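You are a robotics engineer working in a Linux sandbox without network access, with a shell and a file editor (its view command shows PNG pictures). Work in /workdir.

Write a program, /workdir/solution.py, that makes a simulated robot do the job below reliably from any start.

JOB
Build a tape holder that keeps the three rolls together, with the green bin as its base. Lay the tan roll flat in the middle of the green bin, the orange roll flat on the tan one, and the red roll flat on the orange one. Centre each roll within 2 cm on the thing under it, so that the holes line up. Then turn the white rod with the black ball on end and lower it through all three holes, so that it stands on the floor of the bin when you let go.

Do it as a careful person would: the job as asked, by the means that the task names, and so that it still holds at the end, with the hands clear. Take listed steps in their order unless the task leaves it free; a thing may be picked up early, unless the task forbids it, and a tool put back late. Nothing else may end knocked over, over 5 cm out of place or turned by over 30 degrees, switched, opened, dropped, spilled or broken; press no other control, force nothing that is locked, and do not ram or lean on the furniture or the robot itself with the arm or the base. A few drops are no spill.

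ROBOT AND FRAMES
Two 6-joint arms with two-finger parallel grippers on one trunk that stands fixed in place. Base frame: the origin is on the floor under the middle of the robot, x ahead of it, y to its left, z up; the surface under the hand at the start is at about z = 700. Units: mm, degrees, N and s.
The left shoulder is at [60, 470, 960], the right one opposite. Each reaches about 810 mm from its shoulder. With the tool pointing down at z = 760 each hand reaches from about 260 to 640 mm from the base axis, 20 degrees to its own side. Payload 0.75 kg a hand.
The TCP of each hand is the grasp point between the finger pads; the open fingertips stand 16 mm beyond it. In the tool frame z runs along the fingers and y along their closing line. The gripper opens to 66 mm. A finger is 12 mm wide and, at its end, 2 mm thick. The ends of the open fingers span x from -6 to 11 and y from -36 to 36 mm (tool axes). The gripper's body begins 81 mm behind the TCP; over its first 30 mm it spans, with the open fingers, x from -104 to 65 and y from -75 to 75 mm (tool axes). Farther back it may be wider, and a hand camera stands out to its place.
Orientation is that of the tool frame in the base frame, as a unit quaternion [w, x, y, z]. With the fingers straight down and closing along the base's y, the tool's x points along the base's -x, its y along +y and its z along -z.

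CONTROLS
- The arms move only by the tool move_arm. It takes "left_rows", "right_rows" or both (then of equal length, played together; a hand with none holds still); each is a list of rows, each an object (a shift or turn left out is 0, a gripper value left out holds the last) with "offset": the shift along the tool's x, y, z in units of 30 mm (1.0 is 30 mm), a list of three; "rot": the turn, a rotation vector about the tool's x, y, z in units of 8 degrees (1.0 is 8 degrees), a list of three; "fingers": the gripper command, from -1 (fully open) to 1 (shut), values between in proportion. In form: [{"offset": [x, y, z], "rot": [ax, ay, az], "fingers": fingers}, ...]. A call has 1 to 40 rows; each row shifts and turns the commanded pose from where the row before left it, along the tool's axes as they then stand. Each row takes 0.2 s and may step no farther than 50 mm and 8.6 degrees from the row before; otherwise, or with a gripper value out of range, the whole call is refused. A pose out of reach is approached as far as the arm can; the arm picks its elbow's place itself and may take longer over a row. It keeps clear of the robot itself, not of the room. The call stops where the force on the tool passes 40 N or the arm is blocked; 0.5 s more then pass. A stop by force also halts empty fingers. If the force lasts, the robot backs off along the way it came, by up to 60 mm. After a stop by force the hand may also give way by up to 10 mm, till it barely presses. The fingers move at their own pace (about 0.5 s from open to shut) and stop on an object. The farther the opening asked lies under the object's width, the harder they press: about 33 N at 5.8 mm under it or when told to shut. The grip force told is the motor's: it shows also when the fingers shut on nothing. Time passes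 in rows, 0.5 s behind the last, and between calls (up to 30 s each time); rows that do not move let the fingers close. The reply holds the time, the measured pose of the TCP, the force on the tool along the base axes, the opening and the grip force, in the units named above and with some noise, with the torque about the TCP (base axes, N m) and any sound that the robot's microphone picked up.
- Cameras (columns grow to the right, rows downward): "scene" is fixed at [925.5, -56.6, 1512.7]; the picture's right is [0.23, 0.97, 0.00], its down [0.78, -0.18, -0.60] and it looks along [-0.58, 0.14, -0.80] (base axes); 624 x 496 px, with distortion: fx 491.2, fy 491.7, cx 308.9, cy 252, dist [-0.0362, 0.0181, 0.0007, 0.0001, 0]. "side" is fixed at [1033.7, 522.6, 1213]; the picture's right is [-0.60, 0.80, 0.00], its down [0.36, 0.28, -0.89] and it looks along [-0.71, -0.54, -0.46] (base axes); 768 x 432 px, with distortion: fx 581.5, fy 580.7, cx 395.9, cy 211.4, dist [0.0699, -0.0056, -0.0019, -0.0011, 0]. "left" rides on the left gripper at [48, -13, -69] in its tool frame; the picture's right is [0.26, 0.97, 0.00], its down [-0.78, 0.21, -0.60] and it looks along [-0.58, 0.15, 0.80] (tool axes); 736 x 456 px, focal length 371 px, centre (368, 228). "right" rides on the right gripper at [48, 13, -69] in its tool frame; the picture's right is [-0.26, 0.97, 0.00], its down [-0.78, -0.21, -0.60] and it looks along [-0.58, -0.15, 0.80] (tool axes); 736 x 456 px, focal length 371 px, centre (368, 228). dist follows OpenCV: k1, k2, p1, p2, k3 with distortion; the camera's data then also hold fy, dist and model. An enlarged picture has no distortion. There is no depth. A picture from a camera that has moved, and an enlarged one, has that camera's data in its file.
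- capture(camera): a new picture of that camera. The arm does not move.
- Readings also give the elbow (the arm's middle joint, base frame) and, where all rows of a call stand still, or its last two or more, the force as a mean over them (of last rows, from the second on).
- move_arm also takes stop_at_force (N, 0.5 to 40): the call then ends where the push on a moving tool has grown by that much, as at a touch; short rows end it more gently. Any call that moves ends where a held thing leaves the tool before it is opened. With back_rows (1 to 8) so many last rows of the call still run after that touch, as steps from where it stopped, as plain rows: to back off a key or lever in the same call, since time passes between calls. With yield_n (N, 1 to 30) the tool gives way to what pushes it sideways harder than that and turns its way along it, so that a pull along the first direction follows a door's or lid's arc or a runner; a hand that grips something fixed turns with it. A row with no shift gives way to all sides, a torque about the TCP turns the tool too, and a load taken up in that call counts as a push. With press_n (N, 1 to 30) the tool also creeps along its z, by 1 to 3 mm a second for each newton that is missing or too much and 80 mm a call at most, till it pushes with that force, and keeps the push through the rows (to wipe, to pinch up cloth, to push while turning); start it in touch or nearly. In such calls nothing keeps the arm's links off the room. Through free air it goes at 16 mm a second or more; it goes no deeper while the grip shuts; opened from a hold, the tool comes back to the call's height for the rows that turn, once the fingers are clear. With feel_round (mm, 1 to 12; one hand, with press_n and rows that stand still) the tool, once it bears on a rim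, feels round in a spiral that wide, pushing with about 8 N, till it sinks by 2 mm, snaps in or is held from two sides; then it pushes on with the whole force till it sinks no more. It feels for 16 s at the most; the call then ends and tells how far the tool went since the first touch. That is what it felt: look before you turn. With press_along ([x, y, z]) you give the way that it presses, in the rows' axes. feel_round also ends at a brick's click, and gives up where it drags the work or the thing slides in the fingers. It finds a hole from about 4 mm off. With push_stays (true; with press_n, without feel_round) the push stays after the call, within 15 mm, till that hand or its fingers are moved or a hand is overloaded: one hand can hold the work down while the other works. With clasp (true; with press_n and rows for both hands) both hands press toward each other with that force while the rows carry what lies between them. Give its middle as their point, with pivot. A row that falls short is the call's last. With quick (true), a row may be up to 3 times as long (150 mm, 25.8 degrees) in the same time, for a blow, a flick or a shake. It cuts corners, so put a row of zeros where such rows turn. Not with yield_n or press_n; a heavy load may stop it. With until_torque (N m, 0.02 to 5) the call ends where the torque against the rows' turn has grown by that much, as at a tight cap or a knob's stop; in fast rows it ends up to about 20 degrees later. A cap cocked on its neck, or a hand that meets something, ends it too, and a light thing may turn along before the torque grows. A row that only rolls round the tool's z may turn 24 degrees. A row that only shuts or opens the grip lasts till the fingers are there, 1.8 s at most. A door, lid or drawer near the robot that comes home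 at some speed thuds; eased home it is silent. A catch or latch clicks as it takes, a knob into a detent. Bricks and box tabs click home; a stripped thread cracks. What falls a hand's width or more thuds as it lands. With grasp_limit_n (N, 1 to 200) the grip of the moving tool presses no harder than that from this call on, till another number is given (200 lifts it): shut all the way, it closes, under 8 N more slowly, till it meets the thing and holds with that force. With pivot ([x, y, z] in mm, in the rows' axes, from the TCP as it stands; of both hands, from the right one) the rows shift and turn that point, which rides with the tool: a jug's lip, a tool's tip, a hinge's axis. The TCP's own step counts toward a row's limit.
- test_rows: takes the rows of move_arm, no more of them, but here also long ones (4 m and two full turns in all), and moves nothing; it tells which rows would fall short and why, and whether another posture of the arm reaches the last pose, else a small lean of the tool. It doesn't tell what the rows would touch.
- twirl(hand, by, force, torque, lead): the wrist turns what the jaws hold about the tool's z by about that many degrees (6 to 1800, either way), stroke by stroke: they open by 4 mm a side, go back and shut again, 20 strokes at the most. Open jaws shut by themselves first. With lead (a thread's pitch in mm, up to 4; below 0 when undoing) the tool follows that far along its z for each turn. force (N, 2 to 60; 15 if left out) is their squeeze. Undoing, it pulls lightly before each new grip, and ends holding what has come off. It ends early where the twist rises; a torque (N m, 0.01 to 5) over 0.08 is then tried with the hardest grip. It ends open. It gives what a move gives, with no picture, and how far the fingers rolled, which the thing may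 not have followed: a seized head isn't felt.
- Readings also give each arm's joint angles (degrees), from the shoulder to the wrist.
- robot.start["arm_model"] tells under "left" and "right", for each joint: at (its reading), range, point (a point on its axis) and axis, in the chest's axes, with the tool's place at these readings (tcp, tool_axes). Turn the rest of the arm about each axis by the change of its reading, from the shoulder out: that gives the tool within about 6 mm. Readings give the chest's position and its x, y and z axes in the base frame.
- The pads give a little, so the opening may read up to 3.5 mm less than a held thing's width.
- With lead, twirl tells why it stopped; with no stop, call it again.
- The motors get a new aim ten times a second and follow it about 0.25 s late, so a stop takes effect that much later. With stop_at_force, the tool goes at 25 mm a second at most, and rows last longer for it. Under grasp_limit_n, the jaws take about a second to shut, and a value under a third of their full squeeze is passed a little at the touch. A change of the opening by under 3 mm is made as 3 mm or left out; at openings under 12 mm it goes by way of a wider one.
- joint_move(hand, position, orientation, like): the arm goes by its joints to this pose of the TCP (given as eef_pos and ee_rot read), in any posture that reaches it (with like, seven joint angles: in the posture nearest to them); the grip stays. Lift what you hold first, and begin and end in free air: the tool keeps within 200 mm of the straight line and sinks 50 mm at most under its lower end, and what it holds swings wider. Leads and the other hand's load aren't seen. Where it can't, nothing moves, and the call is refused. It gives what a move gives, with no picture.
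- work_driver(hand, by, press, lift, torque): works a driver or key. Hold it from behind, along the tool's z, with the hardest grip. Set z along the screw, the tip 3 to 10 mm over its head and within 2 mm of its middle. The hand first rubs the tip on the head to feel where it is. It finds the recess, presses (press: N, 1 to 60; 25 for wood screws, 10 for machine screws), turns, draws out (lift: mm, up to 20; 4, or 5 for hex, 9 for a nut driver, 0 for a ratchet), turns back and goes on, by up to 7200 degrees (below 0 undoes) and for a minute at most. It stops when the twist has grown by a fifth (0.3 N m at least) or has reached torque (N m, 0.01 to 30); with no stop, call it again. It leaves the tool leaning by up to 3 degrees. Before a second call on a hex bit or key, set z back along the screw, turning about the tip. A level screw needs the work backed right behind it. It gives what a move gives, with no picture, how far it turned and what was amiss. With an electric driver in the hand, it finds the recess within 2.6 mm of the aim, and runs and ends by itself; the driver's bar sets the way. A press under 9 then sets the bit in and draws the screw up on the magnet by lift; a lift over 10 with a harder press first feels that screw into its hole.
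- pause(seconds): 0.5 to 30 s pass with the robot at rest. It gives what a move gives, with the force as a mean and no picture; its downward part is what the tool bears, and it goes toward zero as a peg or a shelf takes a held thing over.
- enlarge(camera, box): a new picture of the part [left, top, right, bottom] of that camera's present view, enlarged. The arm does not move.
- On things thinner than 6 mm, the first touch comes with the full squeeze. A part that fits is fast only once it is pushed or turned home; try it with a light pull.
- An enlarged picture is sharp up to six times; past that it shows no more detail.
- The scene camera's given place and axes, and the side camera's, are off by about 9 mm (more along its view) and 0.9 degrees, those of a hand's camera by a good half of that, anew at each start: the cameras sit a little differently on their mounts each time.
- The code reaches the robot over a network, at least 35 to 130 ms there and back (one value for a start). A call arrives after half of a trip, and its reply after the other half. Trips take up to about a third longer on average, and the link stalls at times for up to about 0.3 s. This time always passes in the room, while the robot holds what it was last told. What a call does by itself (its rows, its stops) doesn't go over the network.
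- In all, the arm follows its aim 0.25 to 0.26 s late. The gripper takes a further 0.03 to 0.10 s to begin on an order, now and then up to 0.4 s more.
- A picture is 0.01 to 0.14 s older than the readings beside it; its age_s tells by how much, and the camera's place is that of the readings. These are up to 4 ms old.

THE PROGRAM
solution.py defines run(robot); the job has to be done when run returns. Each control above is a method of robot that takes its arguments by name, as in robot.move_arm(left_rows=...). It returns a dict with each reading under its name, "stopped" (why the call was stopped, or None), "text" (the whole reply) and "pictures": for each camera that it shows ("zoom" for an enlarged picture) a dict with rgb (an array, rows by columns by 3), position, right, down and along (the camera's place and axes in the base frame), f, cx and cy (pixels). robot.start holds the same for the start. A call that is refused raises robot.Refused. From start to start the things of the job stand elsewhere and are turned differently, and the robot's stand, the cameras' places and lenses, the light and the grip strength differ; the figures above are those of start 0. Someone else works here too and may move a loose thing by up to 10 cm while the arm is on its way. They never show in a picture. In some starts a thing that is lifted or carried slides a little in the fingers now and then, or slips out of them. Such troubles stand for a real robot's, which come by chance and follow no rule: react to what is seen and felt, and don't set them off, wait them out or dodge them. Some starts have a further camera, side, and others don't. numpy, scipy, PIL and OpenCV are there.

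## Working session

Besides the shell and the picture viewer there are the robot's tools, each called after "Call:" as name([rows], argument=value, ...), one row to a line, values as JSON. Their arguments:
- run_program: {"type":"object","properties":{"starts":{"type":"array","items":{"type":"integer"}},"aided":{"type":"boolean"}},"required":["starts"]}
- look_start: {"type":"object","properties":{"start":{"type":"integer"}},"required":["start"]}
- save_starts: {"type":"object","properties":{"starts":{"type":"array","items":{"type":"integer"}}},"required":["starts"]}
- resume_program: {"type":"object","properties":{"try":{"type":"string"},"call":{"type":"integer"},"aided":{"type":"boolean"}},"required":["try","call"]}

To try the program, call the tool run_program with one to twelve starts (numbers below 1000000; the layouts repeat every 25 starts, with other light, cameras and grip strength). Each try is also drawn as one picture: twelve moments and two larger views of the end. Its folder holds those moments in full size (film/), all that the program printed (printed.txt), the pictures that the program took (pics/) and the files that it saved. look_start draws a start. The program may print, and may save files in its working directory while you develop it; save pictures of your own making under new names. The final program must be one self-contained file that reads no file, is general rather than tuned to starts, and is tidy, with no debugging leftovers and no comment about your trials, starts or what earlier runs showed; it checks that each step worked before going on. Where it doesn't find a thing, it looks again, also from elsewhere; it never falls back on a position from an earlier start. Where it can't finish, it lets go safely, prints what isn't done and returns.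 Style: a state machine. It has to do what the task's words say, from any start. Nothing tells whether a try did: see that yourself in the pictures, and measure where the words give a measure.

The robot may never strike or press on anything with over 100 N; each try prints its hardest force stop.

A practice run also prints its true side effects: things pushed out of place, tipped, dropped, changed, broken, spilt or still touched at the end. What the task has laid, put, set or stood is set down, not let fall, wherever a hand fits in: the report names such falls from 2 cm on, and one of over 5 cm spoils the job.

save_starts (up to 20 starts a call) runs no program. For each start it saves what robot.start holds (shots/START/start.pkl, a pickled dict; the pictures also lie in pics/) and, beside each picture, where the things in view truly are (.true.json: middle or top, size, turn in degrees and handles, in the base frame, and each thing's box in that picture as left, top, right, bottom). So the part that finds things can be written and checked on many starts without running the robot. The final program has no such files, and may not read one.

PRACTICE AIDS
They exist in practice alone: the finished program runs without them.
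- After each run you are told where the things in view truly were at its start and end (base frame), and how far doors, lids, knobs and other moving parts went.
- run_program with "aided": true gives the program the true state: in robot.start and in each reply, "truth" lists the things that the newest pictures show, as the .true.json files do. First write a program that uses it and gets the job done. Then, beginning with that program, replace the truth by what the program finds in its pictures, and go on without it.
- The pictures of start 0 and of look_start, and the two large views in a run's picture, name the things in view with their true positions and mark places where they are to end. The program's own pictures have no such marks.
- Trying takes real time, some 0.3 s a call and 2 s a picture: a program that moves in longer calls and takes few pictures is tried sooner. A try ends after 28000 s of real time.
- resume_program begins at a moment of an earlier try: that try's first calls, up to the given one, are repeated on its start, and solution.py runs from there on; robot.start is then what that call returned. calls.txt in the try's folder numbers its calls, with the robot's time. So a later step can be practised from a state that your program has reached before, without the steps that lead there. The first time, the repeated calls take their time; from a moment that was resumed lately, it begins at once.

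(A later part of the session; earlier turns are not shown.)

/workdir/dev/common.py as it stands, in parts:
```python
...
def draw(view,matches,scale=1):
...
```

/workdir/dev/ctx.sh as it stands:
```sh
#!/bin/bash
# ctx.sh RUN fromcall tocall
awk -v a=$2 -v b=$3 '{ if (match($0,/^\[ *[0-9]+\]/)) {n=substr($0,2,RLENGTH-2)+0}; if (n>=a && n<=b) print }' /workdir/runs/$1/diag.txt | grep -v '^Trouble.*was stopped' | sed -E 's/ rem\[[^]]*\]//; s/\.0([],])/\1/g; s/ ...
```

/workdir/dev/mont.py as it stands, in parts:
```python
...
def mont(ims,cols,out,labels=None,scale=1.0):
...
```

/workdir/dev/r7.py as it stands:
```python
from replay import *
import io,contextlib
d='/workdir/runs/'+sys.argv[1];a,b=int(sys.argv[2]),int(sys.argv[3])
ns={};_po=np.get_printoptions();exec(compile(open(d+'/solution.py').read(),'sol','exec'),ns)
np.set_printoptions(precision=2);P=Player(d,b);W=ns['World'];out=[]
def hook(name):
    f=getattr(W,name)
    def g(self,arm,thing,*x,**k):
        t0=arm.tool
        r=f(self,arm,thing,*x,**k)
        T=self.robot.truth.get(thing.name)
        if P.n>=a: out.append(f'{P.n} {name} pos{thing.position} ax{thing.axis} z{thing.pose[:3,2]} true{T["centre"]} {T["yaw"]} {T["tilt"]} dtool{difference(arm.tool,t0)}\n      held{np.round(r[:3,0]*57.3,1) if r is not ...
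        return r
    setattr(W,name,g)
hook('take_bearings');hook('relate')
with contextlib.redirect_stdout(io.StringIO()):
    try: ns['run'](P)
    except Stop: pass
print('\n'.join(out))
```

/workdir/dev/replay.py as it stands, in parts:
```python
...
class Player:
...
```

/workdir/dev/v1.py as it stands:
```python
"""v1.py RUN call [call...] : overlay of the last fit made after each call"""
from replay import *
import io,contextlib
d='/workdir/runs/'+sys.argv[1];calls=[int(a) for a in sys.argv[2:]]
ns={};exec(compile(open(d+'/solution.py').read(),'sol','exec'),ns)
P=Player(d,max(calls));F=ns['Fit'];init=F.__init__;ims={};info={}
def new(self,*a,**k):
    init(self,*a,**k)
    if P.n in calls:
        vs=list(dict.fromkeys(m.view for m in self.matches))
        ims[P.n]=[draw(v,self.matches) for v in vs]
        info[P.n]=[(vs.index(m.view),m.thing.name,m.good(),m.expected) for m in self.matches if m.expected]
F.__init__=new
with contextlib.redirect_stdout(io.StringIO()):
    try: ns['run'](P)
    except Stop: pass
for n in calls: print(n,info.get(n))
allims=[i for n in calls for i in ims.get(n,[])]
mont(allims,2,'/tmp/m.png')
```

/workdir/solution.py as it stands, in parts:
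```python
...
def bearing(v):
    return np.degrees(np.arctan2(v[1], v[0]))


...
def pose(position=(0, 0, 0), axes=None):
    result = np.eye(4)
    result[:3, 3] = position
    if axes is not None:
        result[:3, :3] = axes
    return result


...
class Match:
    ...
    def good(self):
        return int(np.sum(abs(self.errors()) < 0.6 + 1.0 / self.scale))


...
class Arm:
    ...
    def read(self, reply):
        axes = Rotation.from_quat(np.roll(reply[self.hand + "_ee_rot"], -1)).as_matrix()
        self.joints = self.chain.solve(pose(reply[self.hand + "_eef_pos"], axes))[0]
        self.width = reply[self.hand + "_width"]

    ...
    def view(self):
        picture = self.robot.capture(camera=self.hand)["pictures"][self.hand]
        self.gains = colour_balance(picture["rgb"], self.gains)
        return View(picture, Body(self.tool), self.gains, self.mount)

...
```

Call:
run_program(starts=[0,2,5,6,7,8,9,11,12,13], aided=true)

```text
start 0: the program ran to its end; ended at 287 s after 216 calls; force stops 0; side effects: none; picture: runs/020_start0/film.png
truly, at the start (base frame, mm): tape roll middle [399.0, 306.0, 724.0], turned 146.0 degrees; first green parts bin top [425.0, 69.0, 706.0], turned 160.0 degrees; marking tape roll middle [349.0, -123.0, 725.0], turned 112.0 degrees; warning tape roll middle [617.0, -86.0, 724.0], turned 74.0 degrees; downrod middle [574.0, 274.0, 721.0], turned -132.0 degrees; parts bin middle [425.0, 69.0, 730.0], turned 160.0 degrees
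truly, at the end (base frame, mm): tape roll middle [428.0, 75.0, 730.0], turned 162.0 degrees; first green parts bin top [428.0, 73.0, 706.0], turned 160.0 degrees; marking tape roll middle [429.0, 75.0, 779.0], turned 126.0 degrees; warning tape roll middle [428.0, 73.0, 828.0], turned 106.0 degrees; downrod middle [434.0, 74.0, 806.0], turned 46.0 degrees
Trouble in APPROACH: the right hand's camera doesn't show the red roll where it was
The tape holder is built.
cpu 52 s False

start 2: the program ran to its end; ended at 272 s after 212 calls; force stops 0; side effects: none; picture: runs/020_start2/film.png
truly, at the start (base frame, mm): tape roll middle [379.0, 184.0, 724.0], turned -48.0 degrees; first green parts bin top [368.0, -39.0, 706.0], turned -102.0 degrees; marking tape roll middle [367.0, -300.0, 725.0], turned -89.0 degrees; warning tape roll middle [625.0, -288.0, 724.0], turned 0.0 degrees; downrod middle [569.0, 204.0, 721.0], turned 153.0 degrees; parts bin middle [368.0, -39.0, 730.0], turned -102.0 degrees
truly, at the end (base frame, mm): tape roll middle [358.0, -29.0, 730.0], turned 45.0 degrees; marking tape roll middle [358.0, -28.0, 779.0], turned 8.0 degrees; warning tape roll middle [361.0, -27.0, 828.0], turned 66.0 degrees; downrod middle [361.0, -27.0, 806.0], turned 161.0 degrees
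Trouble in CARRY: the right arm has no clear way to where it is to go
Trouble in CARRY: the right arm has no clear way to where it is to go
Trouble in CARRY: the right arm has no clear way to where it is to go
The tape holder is built.
cpu 44 s False

start 5: the program ran to its end; ended at 313 s after 212 calls; force stops 4, the hardest at 40 N; side effects: none; picture: runs/020_start5/film.png
truly, at the start (base frame, mm): tape roll middle [324.0, 312.0, 724.0], turned 49.0 degrees; first green parts bin top [475.0, 81.0, 706.0], turned -172.0 degrees; marking tape roll middle [376.0, -215.0, 725.0], turned 157.0 degrees; warning tape roll middle [562.0, -197.0, 724.0], turned 96.0 degrees; downrod middle [470.0, 298.0, 721.0], turned -74.0 degrees; parts bin middle [475.0, 81.0, 730.0], turned -172.0 degrees
truly, at the end (base frame, mm): tape roll middle [474.0, 83.0, 730.0], turned -28.0 degrees; first green parts bin top [474.0, 82.0, 706.0], turned -172.0 degrees; marking tape roll middle [475.0, 80.0, 779.0], turned -102.0 degrees; warning tape roll middle [475.0, 83.0, 828.0], turned 66.0 degrees; downrod middle [476.0, 81.0, 806.0], turned -34.0 degrees
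Trouble in CARRY: the right arm was stopped in row 37 (right hand): the force on the tool passed its limit at 40 N (the readings are from after the st
Trouble in CARRY: the right arm was stopped in row 3 (right hand): the force on the tool passed its limit at 40 N (the readings are from after the sto
Trouble in CARRY: the right arm was stopped in row 5 (right hand): the force on the tool passed its limit at 40 N (the readings are from after the sto
Trouble in CARRY: the right arm was stopped in row 5 (right hand): the force on the tool passed its limit at 40 N (the readings are from after the sto
The tape holder is built.
cpu 67 s False

start 6: the program ran to its end; ended at 211 s after 147 calls; force stops 0; side effects: none; picture: runs/020_start6/film.png
truly, at the start (base frame, mm): tape roll middle [333.0, 260.0, 724.0], turned -134.0 degrees; first green parts bin top [330.0, 8.0, 706.0], turned -90.0 degrees; marking tape roll middle [308.0, -236.0, 725.0], turned -148.0 degrees; warning tape roll middle [573.0, -192.0, 724.0], turned -56.0 degrees; downrod middle [502.0, 178.0, 721.0], turned -64.0 degrees; parts bin middle [330.0, 8.0, 730.0], turned -90.0 degrees
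truly, at the end (base frame, mm): tape roll middle [327.0, 8.0, 730.0], turned 126.0 degrees; first green parts bin top [329.0, 6.0, 706.0], turned -90.0 degrees; marking tape roll middle [330.0, 8.0, 779.0], turned 125.0 degrees; warning tape roll middle [329.0, 8.0, 828.0], turned -4.0 degrees; downrod middle [326.0, 7.0, 806.0], turned 146.0 degrees
The tape holder is built.
cpu 32 s False

start 7: the program ran to its end; ended at 242 s after 161 calls; force stops 0; side effects: none; picture: runs/020_start7/film.png
truly, at the start (base frame, mm): tape roll middle [365.0, 148.0, 724.0], turned -118.0 degrees; first green parts bin top [389.0, -45.0, 706.0], turned -90.0 degrees; marking tape roll middle [356.0, -311.0, 725.0], turned 156.0 degrees; warning tape roll middle [636.0, -235.0, 724.0], turned -63.0 degrees; downrod middle [573.0, 91.0, 721.0], turned 82.0 degrees; parts bin middle [389.0, -45.0, 730.0], turned -90.0 degrees
truly, at the end (base frame, mm): tape roll middle [384.0, -47.0, 730.0], turned -90.0 degrees; marking tape roll middle [383.0, -46.0, 779.0], turned -89.0 degrees; warning tape roll middle [384.0, -44.0, 828.0], turned -32.0 degrees; downrod middle [385.0, -47.0, 806.0], turned -158.0 degrees
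Trouble in APPROACH: the left hand's camera doesn't show the tan roll where it was
The tape holder is built.
cpu 40 s False

start 8: the program ran to its end; ended at 267 s after 198 calls; force stops 0; side effects: none; picture: runs/020_start8/film.png
truly, at the start (base frame, mm): tape roll middle [435.0, 275.0, 724.0], turned 42.0 degrees; first green parts bin top [430.0, 61.0, 706.0], turned -90.0 degrees; marking tape roll middle [437.0, -198.0, 725.0], turned 26.0 degrees; warning tape roll middle [581.0, -180.0, 724.0], turned -2.0 degrees; downrod middle [572.0, 146.0, 721.0], turned -105.0 degrees; parts bin middle [430.0, 61.0, 730.0], turned -90.0 degrees
truly, at the end (base frame, mm): tape roll middle [436.0, 61.0, 730.0], turned 126.0 degrees; marking tape roll middle [434.0, 64.0, 779.0], turned 55.0 degrees; warning tape roll middle [437.0, 62.0, 828.0], turned -22.0 degrees; downrod middle [436.0, 64.0, 806.0], turned 92.0 degrees
The tape holder is built.
cpu 40 s False

start 9: the program ran to its end; ended at 369 s after 276 calls; force stops 0; side effects: none; picture: runs/020_start9/film.png
truly, at the start (base frame, mm): tape roll middle [343.0, 408.0, 724.0], turned 174.0 degrees; first green parts bin top [339.0, 145.0, 706.0], turned 94.0 degrees; marking tape roll middle [376.0, -38.0, 725.0], turned -29.0 degrees; warning tape roll middle [568.0, -78.0, 724.0], turned 12.0 degrees; downrod middle [522.0, 314.0, 721.0], turned 16.0 degrees; parts bin middle [339.0, 145.0, 730.0], turned 94.0 degrees
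truly, at the end (base frame, mm): tape roll middle [335.0, 142.0, 730.0], turned 129.0 degrees; marking tape roll middle [333.0, 142.0, 779.0], turned -50.0 degrees; warning tape roll middle [336.0, 141.0, 828.0], turned -9.0 degrees; downrod middle [336.0, 140.0, 806.0], turned -60.0 degrees; parts bin middle [333.0, 146.0, 730.0], turned 93.0 degrees
Trouble in LIFT: the left arm was stopped in row 4 (left hand): the held thing left the tool; the commanded pose is now the measured one
Trouble in CARRY: the left arm was stopped in row 7 (left hand): the held thing left the tool; the commanded pose is now the measured one
Trouble in GRASP: the fingers don't get round the red roll
The tape holder is built.
cpu 62 s False

start 11: the program ran to its end; ended at 290 s after 214 calls; force stops 0; side effects: none; picture: runs/020_start11/film.png
truly, at the start (base frame, mm): tape roll middle [344.0, 288.0, 724.0], turned 106.0 degrees; first green parts bin top [344.0, 70.0, 706.0], turned -91.0 degrees; marking tape roll middle [418.0, -220.0, 725.0], turned -14.0 degrees; warning tape roll middle [552.0, -67.0, 724.0], turned -175.0 degrees; downrod middle [571.0, 242.0, 721.0], turned -92.0 degrees; parts bin middle [344.0, 70.0, 730.0], turned -91.0 degrees
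truly, at the end (base frame, mm): tape roll middle [343.0, 67.0, 730.0], turned 52.0 degrees; first green parts bin top [342.0, 66.0, 706.0], turned -91.0 degrees; marking tape roll middle [340.0, 69.0, 779.0], turned -127.0 degrees; warning tape roll middle [328.0, 74.0, 828.0], turned -143.0 degrees; downrod middle [323.0, 54.0, 841.0], turned -126.0 degrees
Trouble in LOWER: the left arm was stopped in row 4 (left hand): the held thing left the tool; the commanded pose is now the measured one
Trouble in PLAN: no hand can get at the rod
Trouble in PLAN: no hand can get at the rod
Trouble in PLAN: no hand can get at the rod
Not in place: rod
cpu 70 s False

start 12: the program ran to its end; ended at 648 s after 430 calls; force stops 0; side effects: as rod on the floor; picture: runs/020_start12/film.png
truly, at the start (base frame, mm): tape roll middle [374.0, 233.0, 724.0], turned -12.0 degrees; first green parts bin top [380.0, -44.0, 706.0], turned -90.0 degrees; marking tape roll middle [397.0, -245.0, 725.0], turned -76.0 degrees; warning tape roll middle [541.0, -88.0, 724.0], turned -177.0 degrees; downrod middle [580.0, 131.0, 721.0], turned 166.0 degrees; parts bin middle [380.0, -44.0, 730.0], turned -90.0 degrees
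truly, at the end (base frame, mm): tape roll middle [368.0, -43.0, 730.0], turned 95.0 degrees; first green parts bin top [368.0, -45.0, 706.0], turned -86.0 degrees; marking tape roll middle [367.0, -48.0, 779.0], turned -50.0 degrees; warning tape roll middle [368.0, -44.0, 828.0], turned -89.0 degrees; downrod middle [332.0, 135.0, 21.0], turned 167.0 degrees
Trouble in APPROACH: the left hand's camera doesn't show the tan roll where it was
Trouble in LOWER: the rod isn't seen in the fingers
Trouble in UPEND: the rod isn't seen in the fingers
Trouble in UPEND: the rod isn't seen in the fingers
Trouble in RECOVER: the rod isn't seen in the fingers
Trouble in RECOVER: the rod isn't seen in the fingers
Trouble in RECOVER: the rod isn't seen in the fingers
Trouble in ALIGN: what is under the orange roll isn't seen where it was
Trouble in ALIGN: what is under the orange roll isn't seen where it was
Trouble in ALIGN: what is under the orange roll isn't seen where it was
Trouble in PLAN: no hand can get at the rod
Trouble in SEARCH: the rod isn't found
Trouble in SEARCH: the rod isn't found
Not in place: rod
cpu 174 s False

start 13: the program ran to its end; ended at 222 s after 155 calls; force stops 0; side effects: none; picture: runs/020_start13/film.png
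truly, at the start (base frame, mm): tape roll middle [367.0, 306.0, 724.0], turned -157.0 degrees; first green parts bin top [380.0, 71.0, 706.0], turned -90.0 degrees; marking tape roll middle [443.0, -215.0, 725.0], turned -70.0 degrees; warning tape roll middle [554.0, 13.0, 724.0], turned -151.0 degrees; downrod middle [613.0, 279.0, 721.0], turned -145.0 degrees; parts bin middle [380.0, 71.0, 730.0], turned -90.0 degrees
truly, at the end (base frame, mm): tape roll middle [373.0, 70.0, 730.0], turned 163.0 degrees; marking tape roll middle [373.0, 70.0, 779.0], turned -51.0 degrees; warning tape roll middle [373.0, 69.0, 828.0], turned -130.0 degrees; downrod middle [371.0, 70.0, 806.0], turned 161.0 degrees
The tape holder is built.
cpu 35 s False
```

```bash
cd /workdir && dev/ctx.sh 020_start11 110 220 | cut -c1-185
```

```text
[111] carry ->ALIGN w15.6 tool[299.4 52.6 877.7] true[339 57 865] tilt1 est-true[209.2 -126.6 -113.9] tilt0.5 at[570 140 0 9] held[-1.2 44 11.3] ax[9.7 -0.2 -56.5]
[116] align ->LOWER w15.6 tool[303.6 56.6 874.3] true[342 68 862] tilt1 est-true[3.9 0.6 1] tilt0.8 inbin[-3 -0.1 132] ph15.0 held[-1.7 43.8 11.9] ax[10.3 0.3 -56.4]
[122] lower ->RELEASE w15.6 tool[306.3 56.4 839.8] true[342 68 828] tilt0 est-true[6.6 0.2 0.3] tilt0.2 inbin[-3 -0.1 98] ph15.0 held[-1.5 43.9 11.7] ax[10.2 0.1 -56.4]
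[126] release ->SURVEY w33.6 tool[309.6 46.7 894.8] true[342 68 828] tilt0 est-true[6.7 0.3 0.3] tilt0.0 inbin[-3 -0.1 98] ph15.0
[133] survey ->PLAN gauge[2.1 0.1] tan[4.3 -6.8 0.3] orange[5.2 -7.7 0.3] red[5.3 -7.3 0.3] rod[3.7 -4.4 -0] holder 4
[133] plan ->APPROACH rod left pick[597 -119 8 10]
[141] approach->GRASP w55.6 tool[569 167.7 768.3] off[1.3 2.6 -6.5 -2.9 7.5 -0.2] true[571 242 721] tilt0 est-true[10.6 -4 -0] tilt0.0
[144] grasp ->LIFT w38.8 tool[578.9 160.1 723.6] true[570 242 721] tilt0 est-true[11.6 -4 -0] tilt0.0
[145] lift ->UPEND w37.6 tool[580.2 240.7 907.2] true[585 257 818] tilt79 est-true[-3.4 -19 -97] tilt0.0 hang21 ball[3 -0 4]
[149] upend ->CARRY w37.2 tool[471.5 290.3 924.7] true[445 317 833] tilt75 est-true[6.9 -6.9 11.2] tilt73.1 at[441 -150 0 1] hang18 ball[-4.6 0.9 1.8]
[154] carry ->ALIGN w37.2 tool[350.5 57 1073.1] true[352 61 977] tilt89 est-true[99.9 249.1 -132.8] tilt73.1 at[500 -146 3 18] hang18 ball[-4.6 0.9 1.8]
[159] align ->LOWER w37.2 tool[344.7 57.1 1053.5] true[332 75 961] tilt91 est-true[11.9 -12.7 7.3] tilt89.1 inbin[-9.8 -10.2 231] ph0.0 hang17 ball[-4.7 0.4 2.1]
 stopped in row 4 (left hand): the held thing left the tool
[164] lower ->TROUBLE w0.0 tool[341.8 69.6 859.7] true[348 51 842] tilt80 est-true[-4.7 17.8 74.5] tilt89.6 inbin[14.9 6.3 112] ph-14.0 hang17 ball[-4.7 0.4 2]
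[165] recover ->WITHDRAW w0.0 tool[341.9 69.5 859.8] true[348 51 842] tilt80 est-true[-4.7 17.8 74.5] tilt89.6
[167] withdraw->SURVEY w52.0 tool[345.2 78 921.4] true[323 54 841] tilt71 est-true[20.3 14.8 75.5] tilt89.6
[175] survey ->PLAN gauge[0.8 1.1] tan[-0.5 -5.9 0.3] orange[-0.1 -7.6 0.3] red[3.6 -6.6 0.3] rod MISSING holder 4
[175] plan ->SEARCH 
[179] search ->PLAN 
[179] plan ->TROUBLE 
Trouble in PLAN: no hand can get at the rod
[179] recover ->SURVEY 
[189] survey ->PLAN gauge[0 0] green MISSING tan[-1.3 -6.9 0.3] orange[2.5 -7.8 0.3] red[2.9 -7.8 0.3] rod MISSING holder 0
[189] plan ->SEARCH 
[197] search ->PLAN 
[197] plan ->SEARCH 
[200] search ->PLAN 
[200] plan ->TROUBLE 
Trouble in PLAN: no hand can get at the rod
[200] recover ->SURVEY 
[210] survey ->PLAN gauge[0.9 1.1] tan[-0.5 -5.8 0.3] orange[3.8 -6.5 0.3] red[3.6 -6.5 0.3] rod MISSING holder 4
[210] plan ->SEARCH 
[213] search ->PLAN 
[213] plan ->TROUBLE 
Trouble in PLAN: no hand can get at the rod
Not in place: rod
[214] give_up ->DONE 
```

```bash
cd /workdir && dev/ctx.sh 020_start12 135 330 | cut -c1-185
```

```text
[137] grasp ->LIFT w38.2 tool[503.7 146.8 724.6] true[580 131 721] tilt0 est-true[-0.8 -1.7 -0] tilt0.0
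[138] lift ->UPEND w37.2 tool[501.7 151 907.9] true[515 137 823] tilt80 est-true[64.2 -7.7 -102] tilt0.0 hang12 ball[3 -0 4]
[145] upend ->CARRY w36.0 tool[544.6 235.1 921.6] true[558 215 835] tilt105 est-true[-6.5 -7.7 6.7] tilt68.8 at[539 -120 -0 60] hang39 ball[-4.3 2.6 1.8]
[148] carry ->ALIGN w36.0 tool[380.1 -48.9 1064.6] true[400 -45 978] tilt87 est-true[151.5 252.3 -136.3] tilt68.8 at[615 -149 -4 39] hang39 ball[-4.3 2.6 1.8]
[156] align ->LOWER w36.0 tool[378.7 -49 1058.4] true[376 -48 970] tilt90 est-true[0.4 1 2.5] tilt89.7 inbin[2.1 4 240] ph14.0 hang40 ball[-4.5 1.9 1.7]
[162] lower ->TROUBLE w24.6 tool[382.5 -38 866.5] true[375 -38 854] tilt89 est-true[6.4 5.5 -73.3] tilt87.9 inbin[-7.9 3.1 124] ph-6.0 hang40 ball[-4.5 1.9 1.8]
Trouble in LOWER: the rod isn't seen in the fingers
[163] recover ->UPEND w24.6 tool[382.8 -37.4 866.4] true[375 -38 854] tilt89 est-true[6.4 5.5 -73.3] tilt87.9 hang40 ball[-4.5 1.9 1.8]
[166] upend ->TROUBLE w24.6 tool[405.5 209.4 930.5] true[386 202 915] tilt57 est-true[23.1 -5.5 -69.5] tilt79.0 at[435 -121 -2 50] hang41 ball[-4.5 1.9 1.8]
Trouble in UPEND: the rod isn't seen in the fingers
[167] recover ->UPEND w24.0 tool[405.7 209.9 930.3] true[386 202 915] tilt57 est-true[23.1 -5.5 -69.5] tilt79.0 hang41 ball[-4.5 1.9 1.8]
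[170] upend ->TROUBLE w24.6 tool[410.7 206.4 925.9] true[391 199 911] tilt57 est-true[24.7 -5.2 -70.2] tilt79.0 at[441 -119 1 53] hang44 ball[-4.5 1.9 1.8]
Trouble in UPEND: the rod isn't seen in the fingers
[172] recover ->TROUBLE w24.0 tool[410.9 206.1 925.3] true[391 199 910] tilt57 est-true[25 -6.2 -69.7] tilt78.5 hang44 ball[-4.5 1.9 1.8]
Trouble in RECOVER: the rod isn't seen in the fingers
[174] recover ->TROUBLE w24.0 tool[410.6 206.4 924.4] true[391 199 910] tilt57 est-true[24.6 -5.8 -70.7] tilt78.7 hang44 ball[-4.5 1.9 1.8]
Trouble in RECOVER: the rod isn't seen in the fingers
[176] recover ->TROUBLE w24.0 tool[410.6 206.4 924.2] true[391 199 909] tilt57 est-true[24.7 -5.6 -69.9] tilt78.7 hang44 ball[-4.5 1.9 1.8]
Trouble in RECOVER: the rod isn't seen in the fingers
[176] recover ->SINK w24.0 tool[410.6 206.4 924.2] true[391 199 909] tilt57 est-true[24.7 -5.6 -69.9] tilt78.7 hang44 ball[-4.5 1.9 1.8]
[177] sink ->WITHDRAW w24.0 tool[411.1 206.3 887.6] true[390 200 874] tilt57 est-true[25.7 -6.6 -34.9] tilt78.7
[179] withdraw->SURVEY w52.0 tool[417.5 246.7 919.2] true[368 156 750] tilt48 est-true[47.7 37.4 89.1] tilt78.7
[190] survey ->PLAN gauge[4.3 8.6] tan[6.5 19.1 0.3] orange[5.1 7.8 10.7] red[-0.1 -1.6 0] rod[-20.6 -0.2 -29] holder 2
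[190] plan ->APPROACH orange roll left spot [460 120] pick[552 -148 3 18]
[195] approach->GRASP w30.0 tool[331.2 7.2 839.2] off[0.7 -1.3 0 -0.8 0.7 -1.1] true[372 -22 778] tilt28 est-true[5.2 6.3 9.8] tilt30.7
 probe w17.8 phase17.6
[200] grasp ->LIFT w17.8 tool[329.9 -4.4 795.7] true[370 -20 778] tilt27 est-true[4.9 5.5 9.7] tilt30.8 phase17.6
[202] lift ->CARRY w16.8 tool[329.5 18.1 832.2] true[368 -6 796] tilt22 est-true[4.6 23.5 27] tilt25.4 held[-3.5 -42.6 10.6] ax[-5.7 2.6 -57]
[210] carry ->ALIGN w16.6 tool[428.3 140.6 817.4] true[461 115 797] tilt2 est-true[-87.8 -114.8 9] tilt25.4 at[498 -103 -1 -5] held[-3.5 -42.6 10.6] ax[-5.7 2.6 -57]
[215] align ->TROUBLE w16.6 tool[425.2 148 764.4] true[459 126 747] tilt2 est-true[0.4 1.1 2.2] tilt1.2 inbin[-132.4 112.7 17] ph-10.0 held[-2.7 -42.1 9.8] ax[-5.2 2.6 -57]
Trouble in ALIGN: what is under the orange roll isn't seen where it was
[217] recover ->CARRY w16.6 tool[425.1 148.2 763.7] true[458 126 746] tilt2 est-true[5.8 5.2 5.2] tilt0.2 held[-3.5 -42.6 10.6] ax[-5.4 2.8 -57]
[222] carry ->ALIGN w16.6 tool[438 163.8 831.1] true[456 125 813] tilt1 est-true[7.5 5.8 -61.8] tilt0.2 at[489 -70 -3 -6] held[-3.5 -42.6 10.6] ax[-5.4 2.8 -57]
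[227] align ->TROUBLE w16.6 tool[440 163.5 768.6] true[463 128 754] tilt1 est-true[-0.4 0.5 0.6] tilt0.6 inbin[-133.7 117 24] ph-3.0 held[-3.3 -42.5 10.3] ax[-5.5 2.8 -57]
Trouble in ALIGN: what is under the orange roll isn't seen where it was
[229] recover ->CARRY w16.6 tool[439.7 164.1 767.9] true[463 128 753] tilt1 est-true[1.8 2.1 2.5] tilt0.2 held[-3.5 -42.6 10.5] ax[-5.4 3 -57]
[235] carry ->ALIGN w16.6 tool[438.3 162.5 832.1] true[463 127 817] tilt1 est-true[1.6 2.6 -61.5] tilt0.2 at[491 -70 -3 -5] held[-3.5 -42.6 10.5] ax[-5.4 3 -57]
[240] align ->TROUBLE w16.6 tool[439.5 165.6 766.9] true[463 131 754] tilt0 est-true[-0.1 0.6 0.4] tilt0.3 inbin[-136.7 117.5 24] ph-2.0 held[-3.5 -42.6 10.5] ax[-5.4 2.9 -57]
Trouble in ALIGN: what is under the orange roll isn't seen where it was
[242] recover ->SET_ASIDE w16.6 tool[439.5 165.9 766.4] true[463 132 754] tilt0 est-true[1.3 -0.3 0] tilt0.1 held[-3.6 -42.6 10.5] ax[-5.4 3 -57]
[242] set_aside->CARRY w16.6 tool[439.5 165.9 766.4] true[463 132 754] tilt0 est-true[1.3 -0.3 0] tilt0.1 held[-3.6 -42.6 10.5] ax[-5.4 3 -57]
[245] carry ->ALIGN w16.6 tool[462 162.2 802.6] true[487 128 789] tilt0 est-true[-22.8 3.4 -35] tilt0.1 at[509 -69 -3 -5] held[-3.6 -42.6 10.5] ax[-5.4 3 -57]
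[250] align ->LOWER w16.6 tool[462.8 165.5 768.4] true[488 131 755] tilt1 est-true[-0.3 0.5 0.7] tilt0.7 inbin[-132.3 142.1 25] ph-2.0 held[-3.6 -42.6 10.5] ax[-5.3 3 -57]
[256] lower ->RELEASE w16.6 tool[465.5 163.1 737.8] true[491 129 725] tilt0 est-true[-0.3 0.1 0.7] tilt0.4 inbin[-129.8 144.7 -5] ph-1.0 held[-3.6 -42.6 10.5] ax[-5.3 3 -57]
[260] release ->SURVEY w34.8 tool[461.5 157.2 792.6] true[490 129 725] tilt0 est-true[0.6 0.2 -0] tilt0.0 inbin[-130 143.8 -5] ph-1.0
[265] survey ->PLAN gauge[3.7 9.3] tan[-0.7 0.3 0.3] orange[-0.2 -0.6 0] red[-0.7 -1.1 0] rod[-16.9 -11.5 -29] holder 1
[265] plan ->APPROACH tan roll right pick[556 52 0 -0]
[273] approach->GRASP w29.6 tool[372.8 0.5 781] off[2.3 -1.6 3.7 -6.2 -3.2 -2.4] true[375 -45 730] tilt0 est-true[-0.3 0.7 0.3] tilt0.0
 probe w17.4 phase-7.5
 probe w18.6 phase-14.4
 probe w15.6 phase0.7
[283] grasp ->LIFT w15.6 tool[364.2 -2.7 739.5] true[374 -43 730] tilt0 est-true[0.3 -4.6 0.3] tilt0.0 phase0.7
[285] lift ->CARRY w15.6 tool[364.3 -3.9 766.8] true[374 -44 758] tilt0 est-true[-0.5 -3.4 0.1] tilt0.2 held[2.5 -44.4 8.8] ax[-0 -0.1 -57.3]
[289] carry ->ALIGN w15.6 tool[352 14.1 834.7] true[371 -25 829] tilt8 est-true[2.8 -19.8 -70.9] tilt0.2 at[555 31 3 -7] held[2.5 -44.4 8.8] ax[-0 -0.1 -57.3]
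[294] align ->LOWER w15.6 tool[350.9 15.1 813.1] true[370 -25 806] tilt8 est-true[-0 -0.4 -0.1] tilt8.2 inbin[-2 0.3 76] ph-1.0 held[2.8 -44.4 8.5] ax[-0.4 0.1 -57.3]
[300] lower ->RELEASE w15.6 tool[350.4 13.9 745.1] true[368 -26 730] tilt0 est-true[0.6 -0.8 0.7] tilt0.2 inbin[-2.1 -0.7 0] ph0.0 held[2.6 -44.4 14.5] ax[-0.5 -0.4 -57.3]
[304] release ->SURVEY w26.8 tool[349.6 14.3 800.3] true[368 -25 730] tilt0 est-true[0.1 -0.4 0.3] tilt0.0 inbin[-2 0.3 0] ph0.0
[310] survey ->PLAN gauge[3.7 8.8] tan[-0.3 -0.7 0.3] orange[-0.2 -1 0] red[-0.6 -1.2 0] rod[-21.3 0.2 -29] holder 2
[310] plan ->APPROACH orange roll left pick[515 130 0 0]
[318] approach->GRASP w43.6 tool[476 170.4 779.6] off[-0.5 1.4 -3.6 0.2 4.8 1.6] true[490 129 725] tilt0 est-true[-0.6 -1.3 0] tilt0.0
 probe w16.0 phase-2.1
[321] grasp ->LIFT w16.0 tool[476.3 168.8 733.9] true[485 125 726] tilt1 est-true[4.4 2.7 -1] tilt0.0 phase-2.1
[323] lift ->CARRY w16.0 tool[473.4 172.5 764.8] true[484 129 726] tilt0 est-true[-1.3 -1.3 1.1] tilt0.1 held[-1.9 45.9 37.4] ax[-0 -0.5 -57.3]
[327] carry ->ALIGN w15.6 tool[371.1 20.2 866.7] true[374 -24 820] tilt9 est-true[109.4 151.8 -92.9] tilt0.1 at[552 132 3 7] held[-1.9 45.9 37.4] ax[-0 -0.5 -57.3]
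[329] align ->LOWER w15.6 tool[377.1 18.5 865.8] true[374 -24 820] tilt9 est-true[0.1 -0.3 0.7] tilt9.2 inbin[-2 6.4 90] ph0.0 held[-2.1 44.8 43.2] ax[-0.5 2.2 -57.3]
```

```bash
cd /workdir/dev && python3 r7.py 020_start12 148 162 | cut -c1-220; python3 r7.py 020_start11 112 164 | cut -c1-220; python3 v1.py 020_start11 159 162
```

```text
150 relate pos[396.83 -51.8  978.27] ax[-0.1  -0.08  0.99] z[-0.07  1.    0.07] true[400.0, -45.0, 978.0] -151.0 87 dtool[14.66 -2.82 -1.11  1.37 -0.39  0.47]
      held[ 37.7   9.3 -42.1] [-58.56 -11.74  61.79] toolz[ -3.36 -34.67 -45.5 ] tool[ 390.58  -60.91 1063.49] joints[ -49.69   36.41   44.48  -27.95   70.31 -140.51]
153 relate pos[367.88 -53.5  969.77] ax[0.04 0.04 1.  ] z[-0.02  1.   -0.04] true[372.0, -44.0, 967.0] 46.0 92 dtool[ 1.28  3.35  0.74 -0.53  0.39  0.17]
      held[ 36.2   7.9 -43.7] [-56.23  -9.45  64.32] toolz[ -9.79 -37.79 -41.95] tool[ 373.31  -52.59 1055.55] joints[ -48.4    32.52   55.12  -37.33   66.87 -134.49]
156 relate pos[372.15 -55.98 972.49] ax[-0.    0.01  1.  ] z[-0.03  1.   -0.01] true[376.0, -48.0, 970.0] -147.0 90 dtool[ 0.4  -0.11  0.84 -0.21  0.03 -0.37]
      held[ 36.3   8.  -43.6] [-56.39  -9.56  64.13] toolz[ -8.07 -36.5  -43.42] tool[ 374.42  -57.98 1058.37] joints[ -49.64   33.95   51.15  -33.35   68.2  -137.5 ]
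159 relate pos[368.07 -51.89 917.74] ax[ 0.   -0.01  1.  ] z[-0.03  1.    0.01] true[373.0, -42.0, 914.0] -117.0 89 dtool[-2.2   2.87  0.11  0.17 -0.09  0.44]
      held[ 36.2   7.9 -43.7] [-56.23  -9.38  64.35] toolz[ -7.86 -35.95 -43.92] tool[ 370.5   -54.79 1003.63] joints[ -49.84   33.12   62.88  -35.15   59.54 -131.37]
113 relate pos[341.27  49.79 865.28] ax[0.   0.01 1.  ] z[0.   0.01 1.  ] true[338.0, 57.0, 865.0] -149.0 1 dtool[-3.44 -7.11 -0.32  0.08 -0.32 -0.36]
      held[17.8 54.4  3.6] [-1.57 43.71 11.97] toolz[ -2.39   9.   -56.54] tool[299.08  38.35 877.37] joints[ 63.95  42.92  59.6    5.77  69.07 139.4 ]
116 relate pos[345.04  61.06 863.02] ax[-0.01 -0.01  1.  ] z[-0.01 -0.01  1.  ] true[342.0, 68.0, 862.0] -148.0 1 dtool[-0.17 -0.4  -0.54  0.09  0.29 -0.02]
      held[17.4 54.5  3.5] [-1.66 43.78 11.94] toolz[ -1.87  10.6  -56.28] tool[302.73  49.08 874.33] joints[ 64.13  44.51  57.3    5.77  68.03 139.07]
119 relate pos[343.68  59.98 837.12] ax[-0.  0.  1.] z[-0.  0.  1.] true[341.0, 67.0, 837.0] -148.0 0 dtool[ 0.29 -0.15 -0.31  0.02 -0.08 -0.01]
      held[17.4 54.5  3.3] [-1.64 43.84 11.81] toolz[ -2.51   9.92 -56.38] tool[301.41  48.23 848.94] joints[ 64.13  46.49  58.45   6.22  65.89 138.82]
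122 relate pos[345.22  60.74 828.33] ax[-0. -0.  1.] z[-0. -0.  1.] true[342.0, 68.0, 828.0] -148.0 0 dtool[-0.03  0.35  0.19 -0.1  -0.01  0.02]
      held[17.4 54.5  3.2] [-1.54 43.89 11.66] toolz[ -2.35  10.   -56.37] tool[302.89  48.92 839.85] joints[ 64.03  47.19  58.98   6.26  64.45 138.57]
139 take_bearings pos[572.58 237.63 721.  ] ax[-0.03 -1.   -0.  ] z[-0. -0.  1.] true[571.0, 242.0, 721.0] -92.0 0 dtool[ 1.8  -8.    4.68 -0.07  1.69 -0.05]
      held0 0 toolz[  5.4  -10.23 -56.12] tool[556.46 166.87 811.8 ] joints[ -30.62   45.81   69.09   -4.26   52.03 -113.41]
141 take_bearings pos[572.58 237.63 721.  ] ax[-0.03 -1.   -0.  ] z[-0. -0.  1.] true[571.0, 242.0, 721.0] -92.0 0 dtool[-3.11  0.5   0.02  0.36  0.4  -0.01]
      held0 0 toolz[  6.95  -9.65 -56.05] tool[559.94 167.25 768.29] joints[ -30.72   50.11   69.81   -3.38   45.37 -113.51]
143 take_bearings pos[572.58 237.63 721.  ] ax[-0.03 -1.   -0.  ] z[-0. -0.  1.] true[571.0, 242.0, 721.0] -92.0 0 dtool[-1.18 -0.29 -0.29 -0.06  0.02 -0.07]
      held0 0 toolz[  7.82 -10.1  -55.86] tool[569.84 160.71 725.16] joints[ -30.76   57.02   64.94   -3.49   42.34 -113.18]
156 relate pos[357.9   49.26 984.85] ax[-0.08 -0.    1.  ] z[0.01 1.   0.  ] true[352.0, 61.0, 977.0] 168.0 89 dtool[  9.92 -11.47  -3.08   0.97  -1.16  -1.15]
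      held[ 16.7   0.3 -54.8] [-28.61   0.    80.6 ] toolz[  3.94 -16.5  -54.73] tool[ 351.35   45.08 1070.02] joints[ -53.75   14.57   72.99   -5.18   72.52 -141.99]
159 relate pos[338.49  61.62 968.25] ax[ 0.01 -0.02  1.  ] z[-0.01  1.    0.02] true[332.0, 75.0, 961.0] 125.0 91 dtool[ 0.06 -0.33 -2.06  1.2   0.09 -0.43]
      held[ 16.3   0.3 -54.9] [-28.11  -0.07  80.7 ] toolz[ -0.69 -15.51 -55.16] tool[ 339.27   56.41 1053.54] joints[ -52.47   12.51   78.8    -9.24   71.62 -141.69]
162 relate pos[338.74  67.15 916.53] ax[-0.   -0.01  1.  ] z[-0.02  1.    0.01] true[333.0, 78.0, 910.0] 128.0 92 dtool[-2.66  6.59 -0.28  0.66 -0.01  0.39]
      held[ 16.3   0.2 -54.9] [-27.99   0.07  80.57] toolz[ -0.02 -15.96 -55.03] tool[ 339.02   62.71 1001.71] joints[ -52.15   12.24   89.29  -10.11   60.43 -139.54]
159 [(0, 'green bin', 43, 87), (0, 'orange roll', 9, 25), (0, 'red roll', 52, 98), (0, 'rod', 66, 88), (1, 'green bin', 48, 113), (1, 'tan roll', 3, 29), (1, 'orange roll', 2, 51), (1, 'red roll', 119, 157), (1, 'rod', 65, 78)]
162 [(0, 'green bin', 29, 57), (0, 'tan roll', 0, 3), (0, 'orange roll', 0, 15), (0, 'red roll', 61, 91), (0, 'rod', 65, 72), (1, 'green bin', 35, 113), (1, 'tan roll', 2, 24), (1, 'orange roll', 2, 51), (1, 'red roll', 138, 171), (1, 'rod', 79, 93)]
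```

View /tmp/m.png

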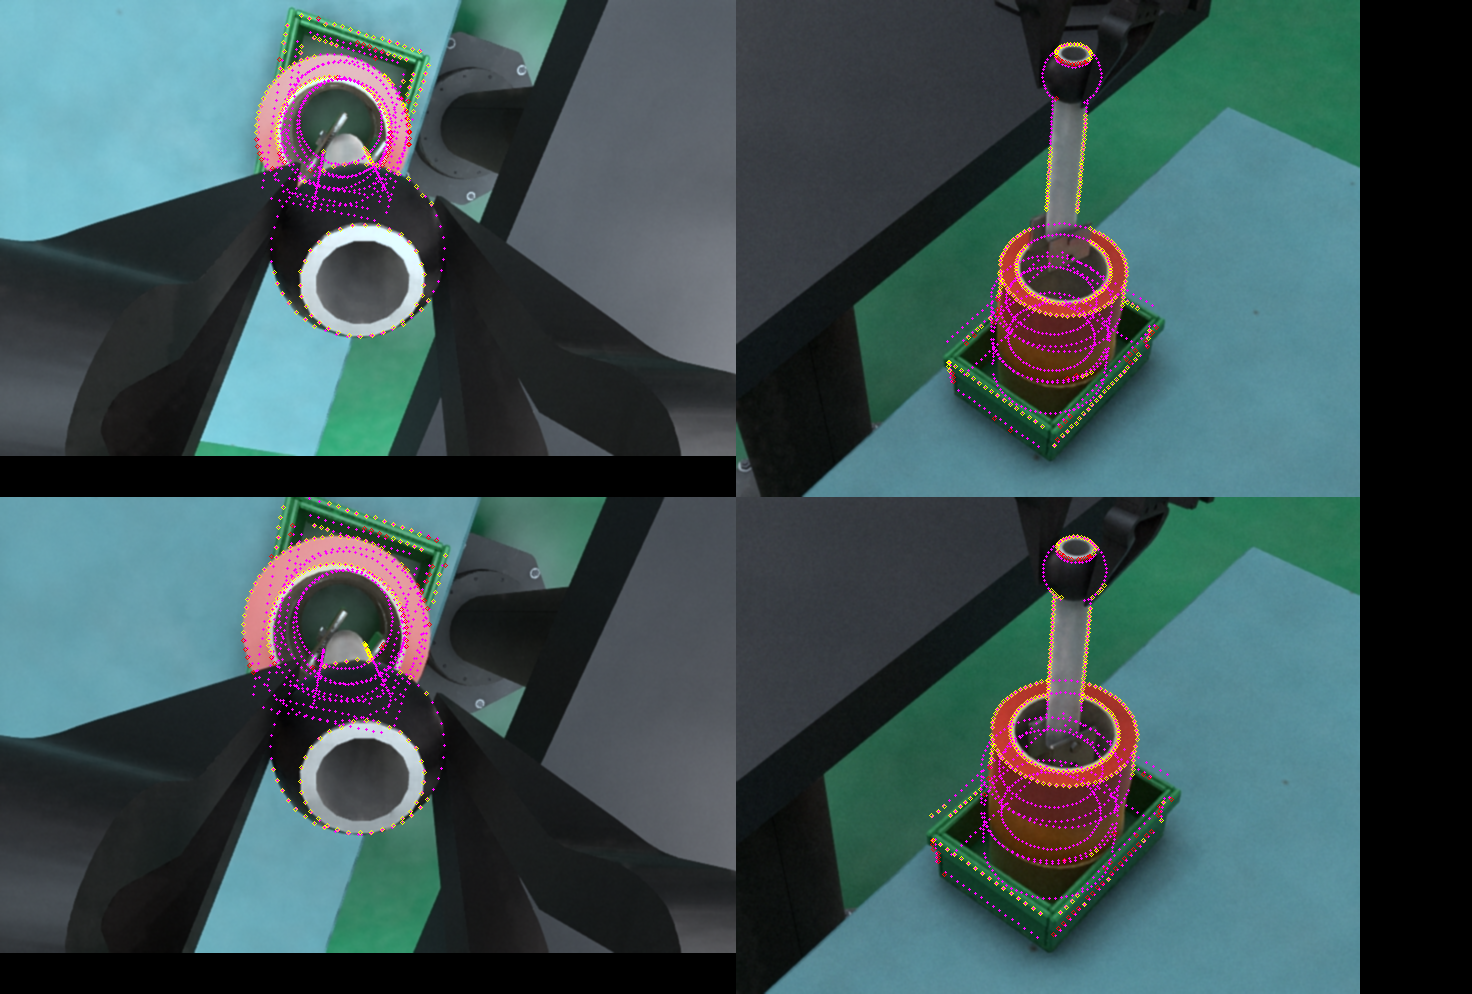

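```bash
cd /workdir/dev && cat > v2.py <<'E'
"""v2.py RUN a b name: every fit that involves the thing between calls a and b"""
from replay import *
import io,contextlib
d='/workdir/runs/'+sys.argv[1];a,b=int(sys.argv[2]),int(sys.argv[3]);name=sys.argv[4]
ns={};exec(compile(open(d+'/solution.py').read(),'sol','exec'),ns)
P=Player(d,b);F=ns['Fit'];init=F.__init__;ims=[];out=[];labels=[]
def new(self,sights,free,reaches,*x,**k):
    init(self,sights,free,reaches,*x,**k)
    ms=[m for m in self.matches if name in m.thing.name]
    if P.n>=a and ms:
        t=ms[0].thing
        out.append(f'{P.n} {self.before[t][:3,3] if t in free else None} -> {t.position} yaw {bearing(t.pose[:3,0]):.1f} {[(m.good(),m.expected,round(float(m.scale.mean()),1) if len(m.scale) else 0) for m in ms]} {reaches}')
        for m in ms:
            if m.view.focal[0]>800: ims.append(draw(m.view,[m]));labels.append(str(P.n))
F.__init__=new
with contextlib.redirect_stdout(io.StringIO()):
    try: ns['run'](P)
    except Stop: pass
print('\n'.join(out))
mont(ims[-6:],3,'/tmp/m.png',labels[-6:])
E
python3 v2.py 020_start11 119 134 bin
```

```text
119 [341.2  57.5 700. ] -> [341.1  57.5 700. ] yaw 89.8 [(0, 2, 0), (59, 104, 1.6)] (14, 8, 4, 2, 1.5)
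122 [341.1  57.5 700. ] -> [338.6  57.6 700. ] yaw 89.7 [(0, 7, 0), (51, 102, 1.7)] (14, 8, 4, 2, 1.5)
126 [338.6  57.6 700. ] -> [338.4  57.5 700. ] yaw 89.6 [(8, 28, 1.6), (32, 61, 2.6)] (12, 6, 3, 1.5)
128 [338.4  57.5 700. ] -> [338.5  57.7 700. ] yaw 89.6 [(62, 114, 1.2)] (6, 3, 1.5)
129 [338.5  57.7 700. ] -> [344.   58.4 700. ] yaw 88.0 [(68, 108, 0.5)] (8, 4, 2)
129 [338.5  57.7 700. ] -> [345.6  58.2 700. ] yaw 88.9 [(64, 108, 0.5)] (16, 8, 4, 2)
129 [344.  56. 700.] -> [345.7  58.1 700. ] yaw 88.9 [(64, 108, 0.5)] (16, 8, 4, 2)
129 [324.  40. 700.] -> [321.6  38.6 700. ] yaw -0.4 [(43, 132, 0.5)] (16, 8, 4, 2)
129 [320.  68. 700.] -> [321.8  64.3 700. ] yaw -0.1 [(44, 119, 0.5)] (16, 8, 4, 2)
129 [332.  40. 700.] -> [326.5  44.6 700. ] yaw 179.8 [(37, 132, 0.5)] (16, 8, 4, 2)
129 [368.  40. 700.] -> [364.   38.6 700. ] yaw -0.1 [(36, 115, 0.5)] (16, 8, 4, 2)
130 [338.5  57.7 700. ] -> [333.6  64.  700. ] yaw 91.9 [(35, 111, 1.8)] (12, 6, 3, 1.5)
131 [344.  56. 700.] -> [345.6  58.2 700. ] yaw 88.9 [(66, 108, 0.5)] (16, 8, 4, 2)
131 [324.  40. 700.] -> [321.7  44.6 700. ] yaw -0.3 [(39, 131, 0.5)] (16, 8, 4, 2)
131 [324.  68. 700.] -> [321.8  64.2 700. ] yaw -0.1 [(44, 118, 0.5)] (16, 8, 4, 2)
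131 [328.  44. 700.] -> [324.3  43.  700. ] yaw 175.5 [(42, 130, 0.5)] (16, 8, 4, 2)
131 [316. 116. 700.] -> [319.2 108.9 700. ] yaw 3.0 [(22, 94, 0.5)] (16, 8, 4, 2)
132 [345.6  58.2 700. ] -> [339.9  64.9 700. ] yaw 88.6 [(52, 115, 1.8)] (12, 6, 3, 1.5)
```

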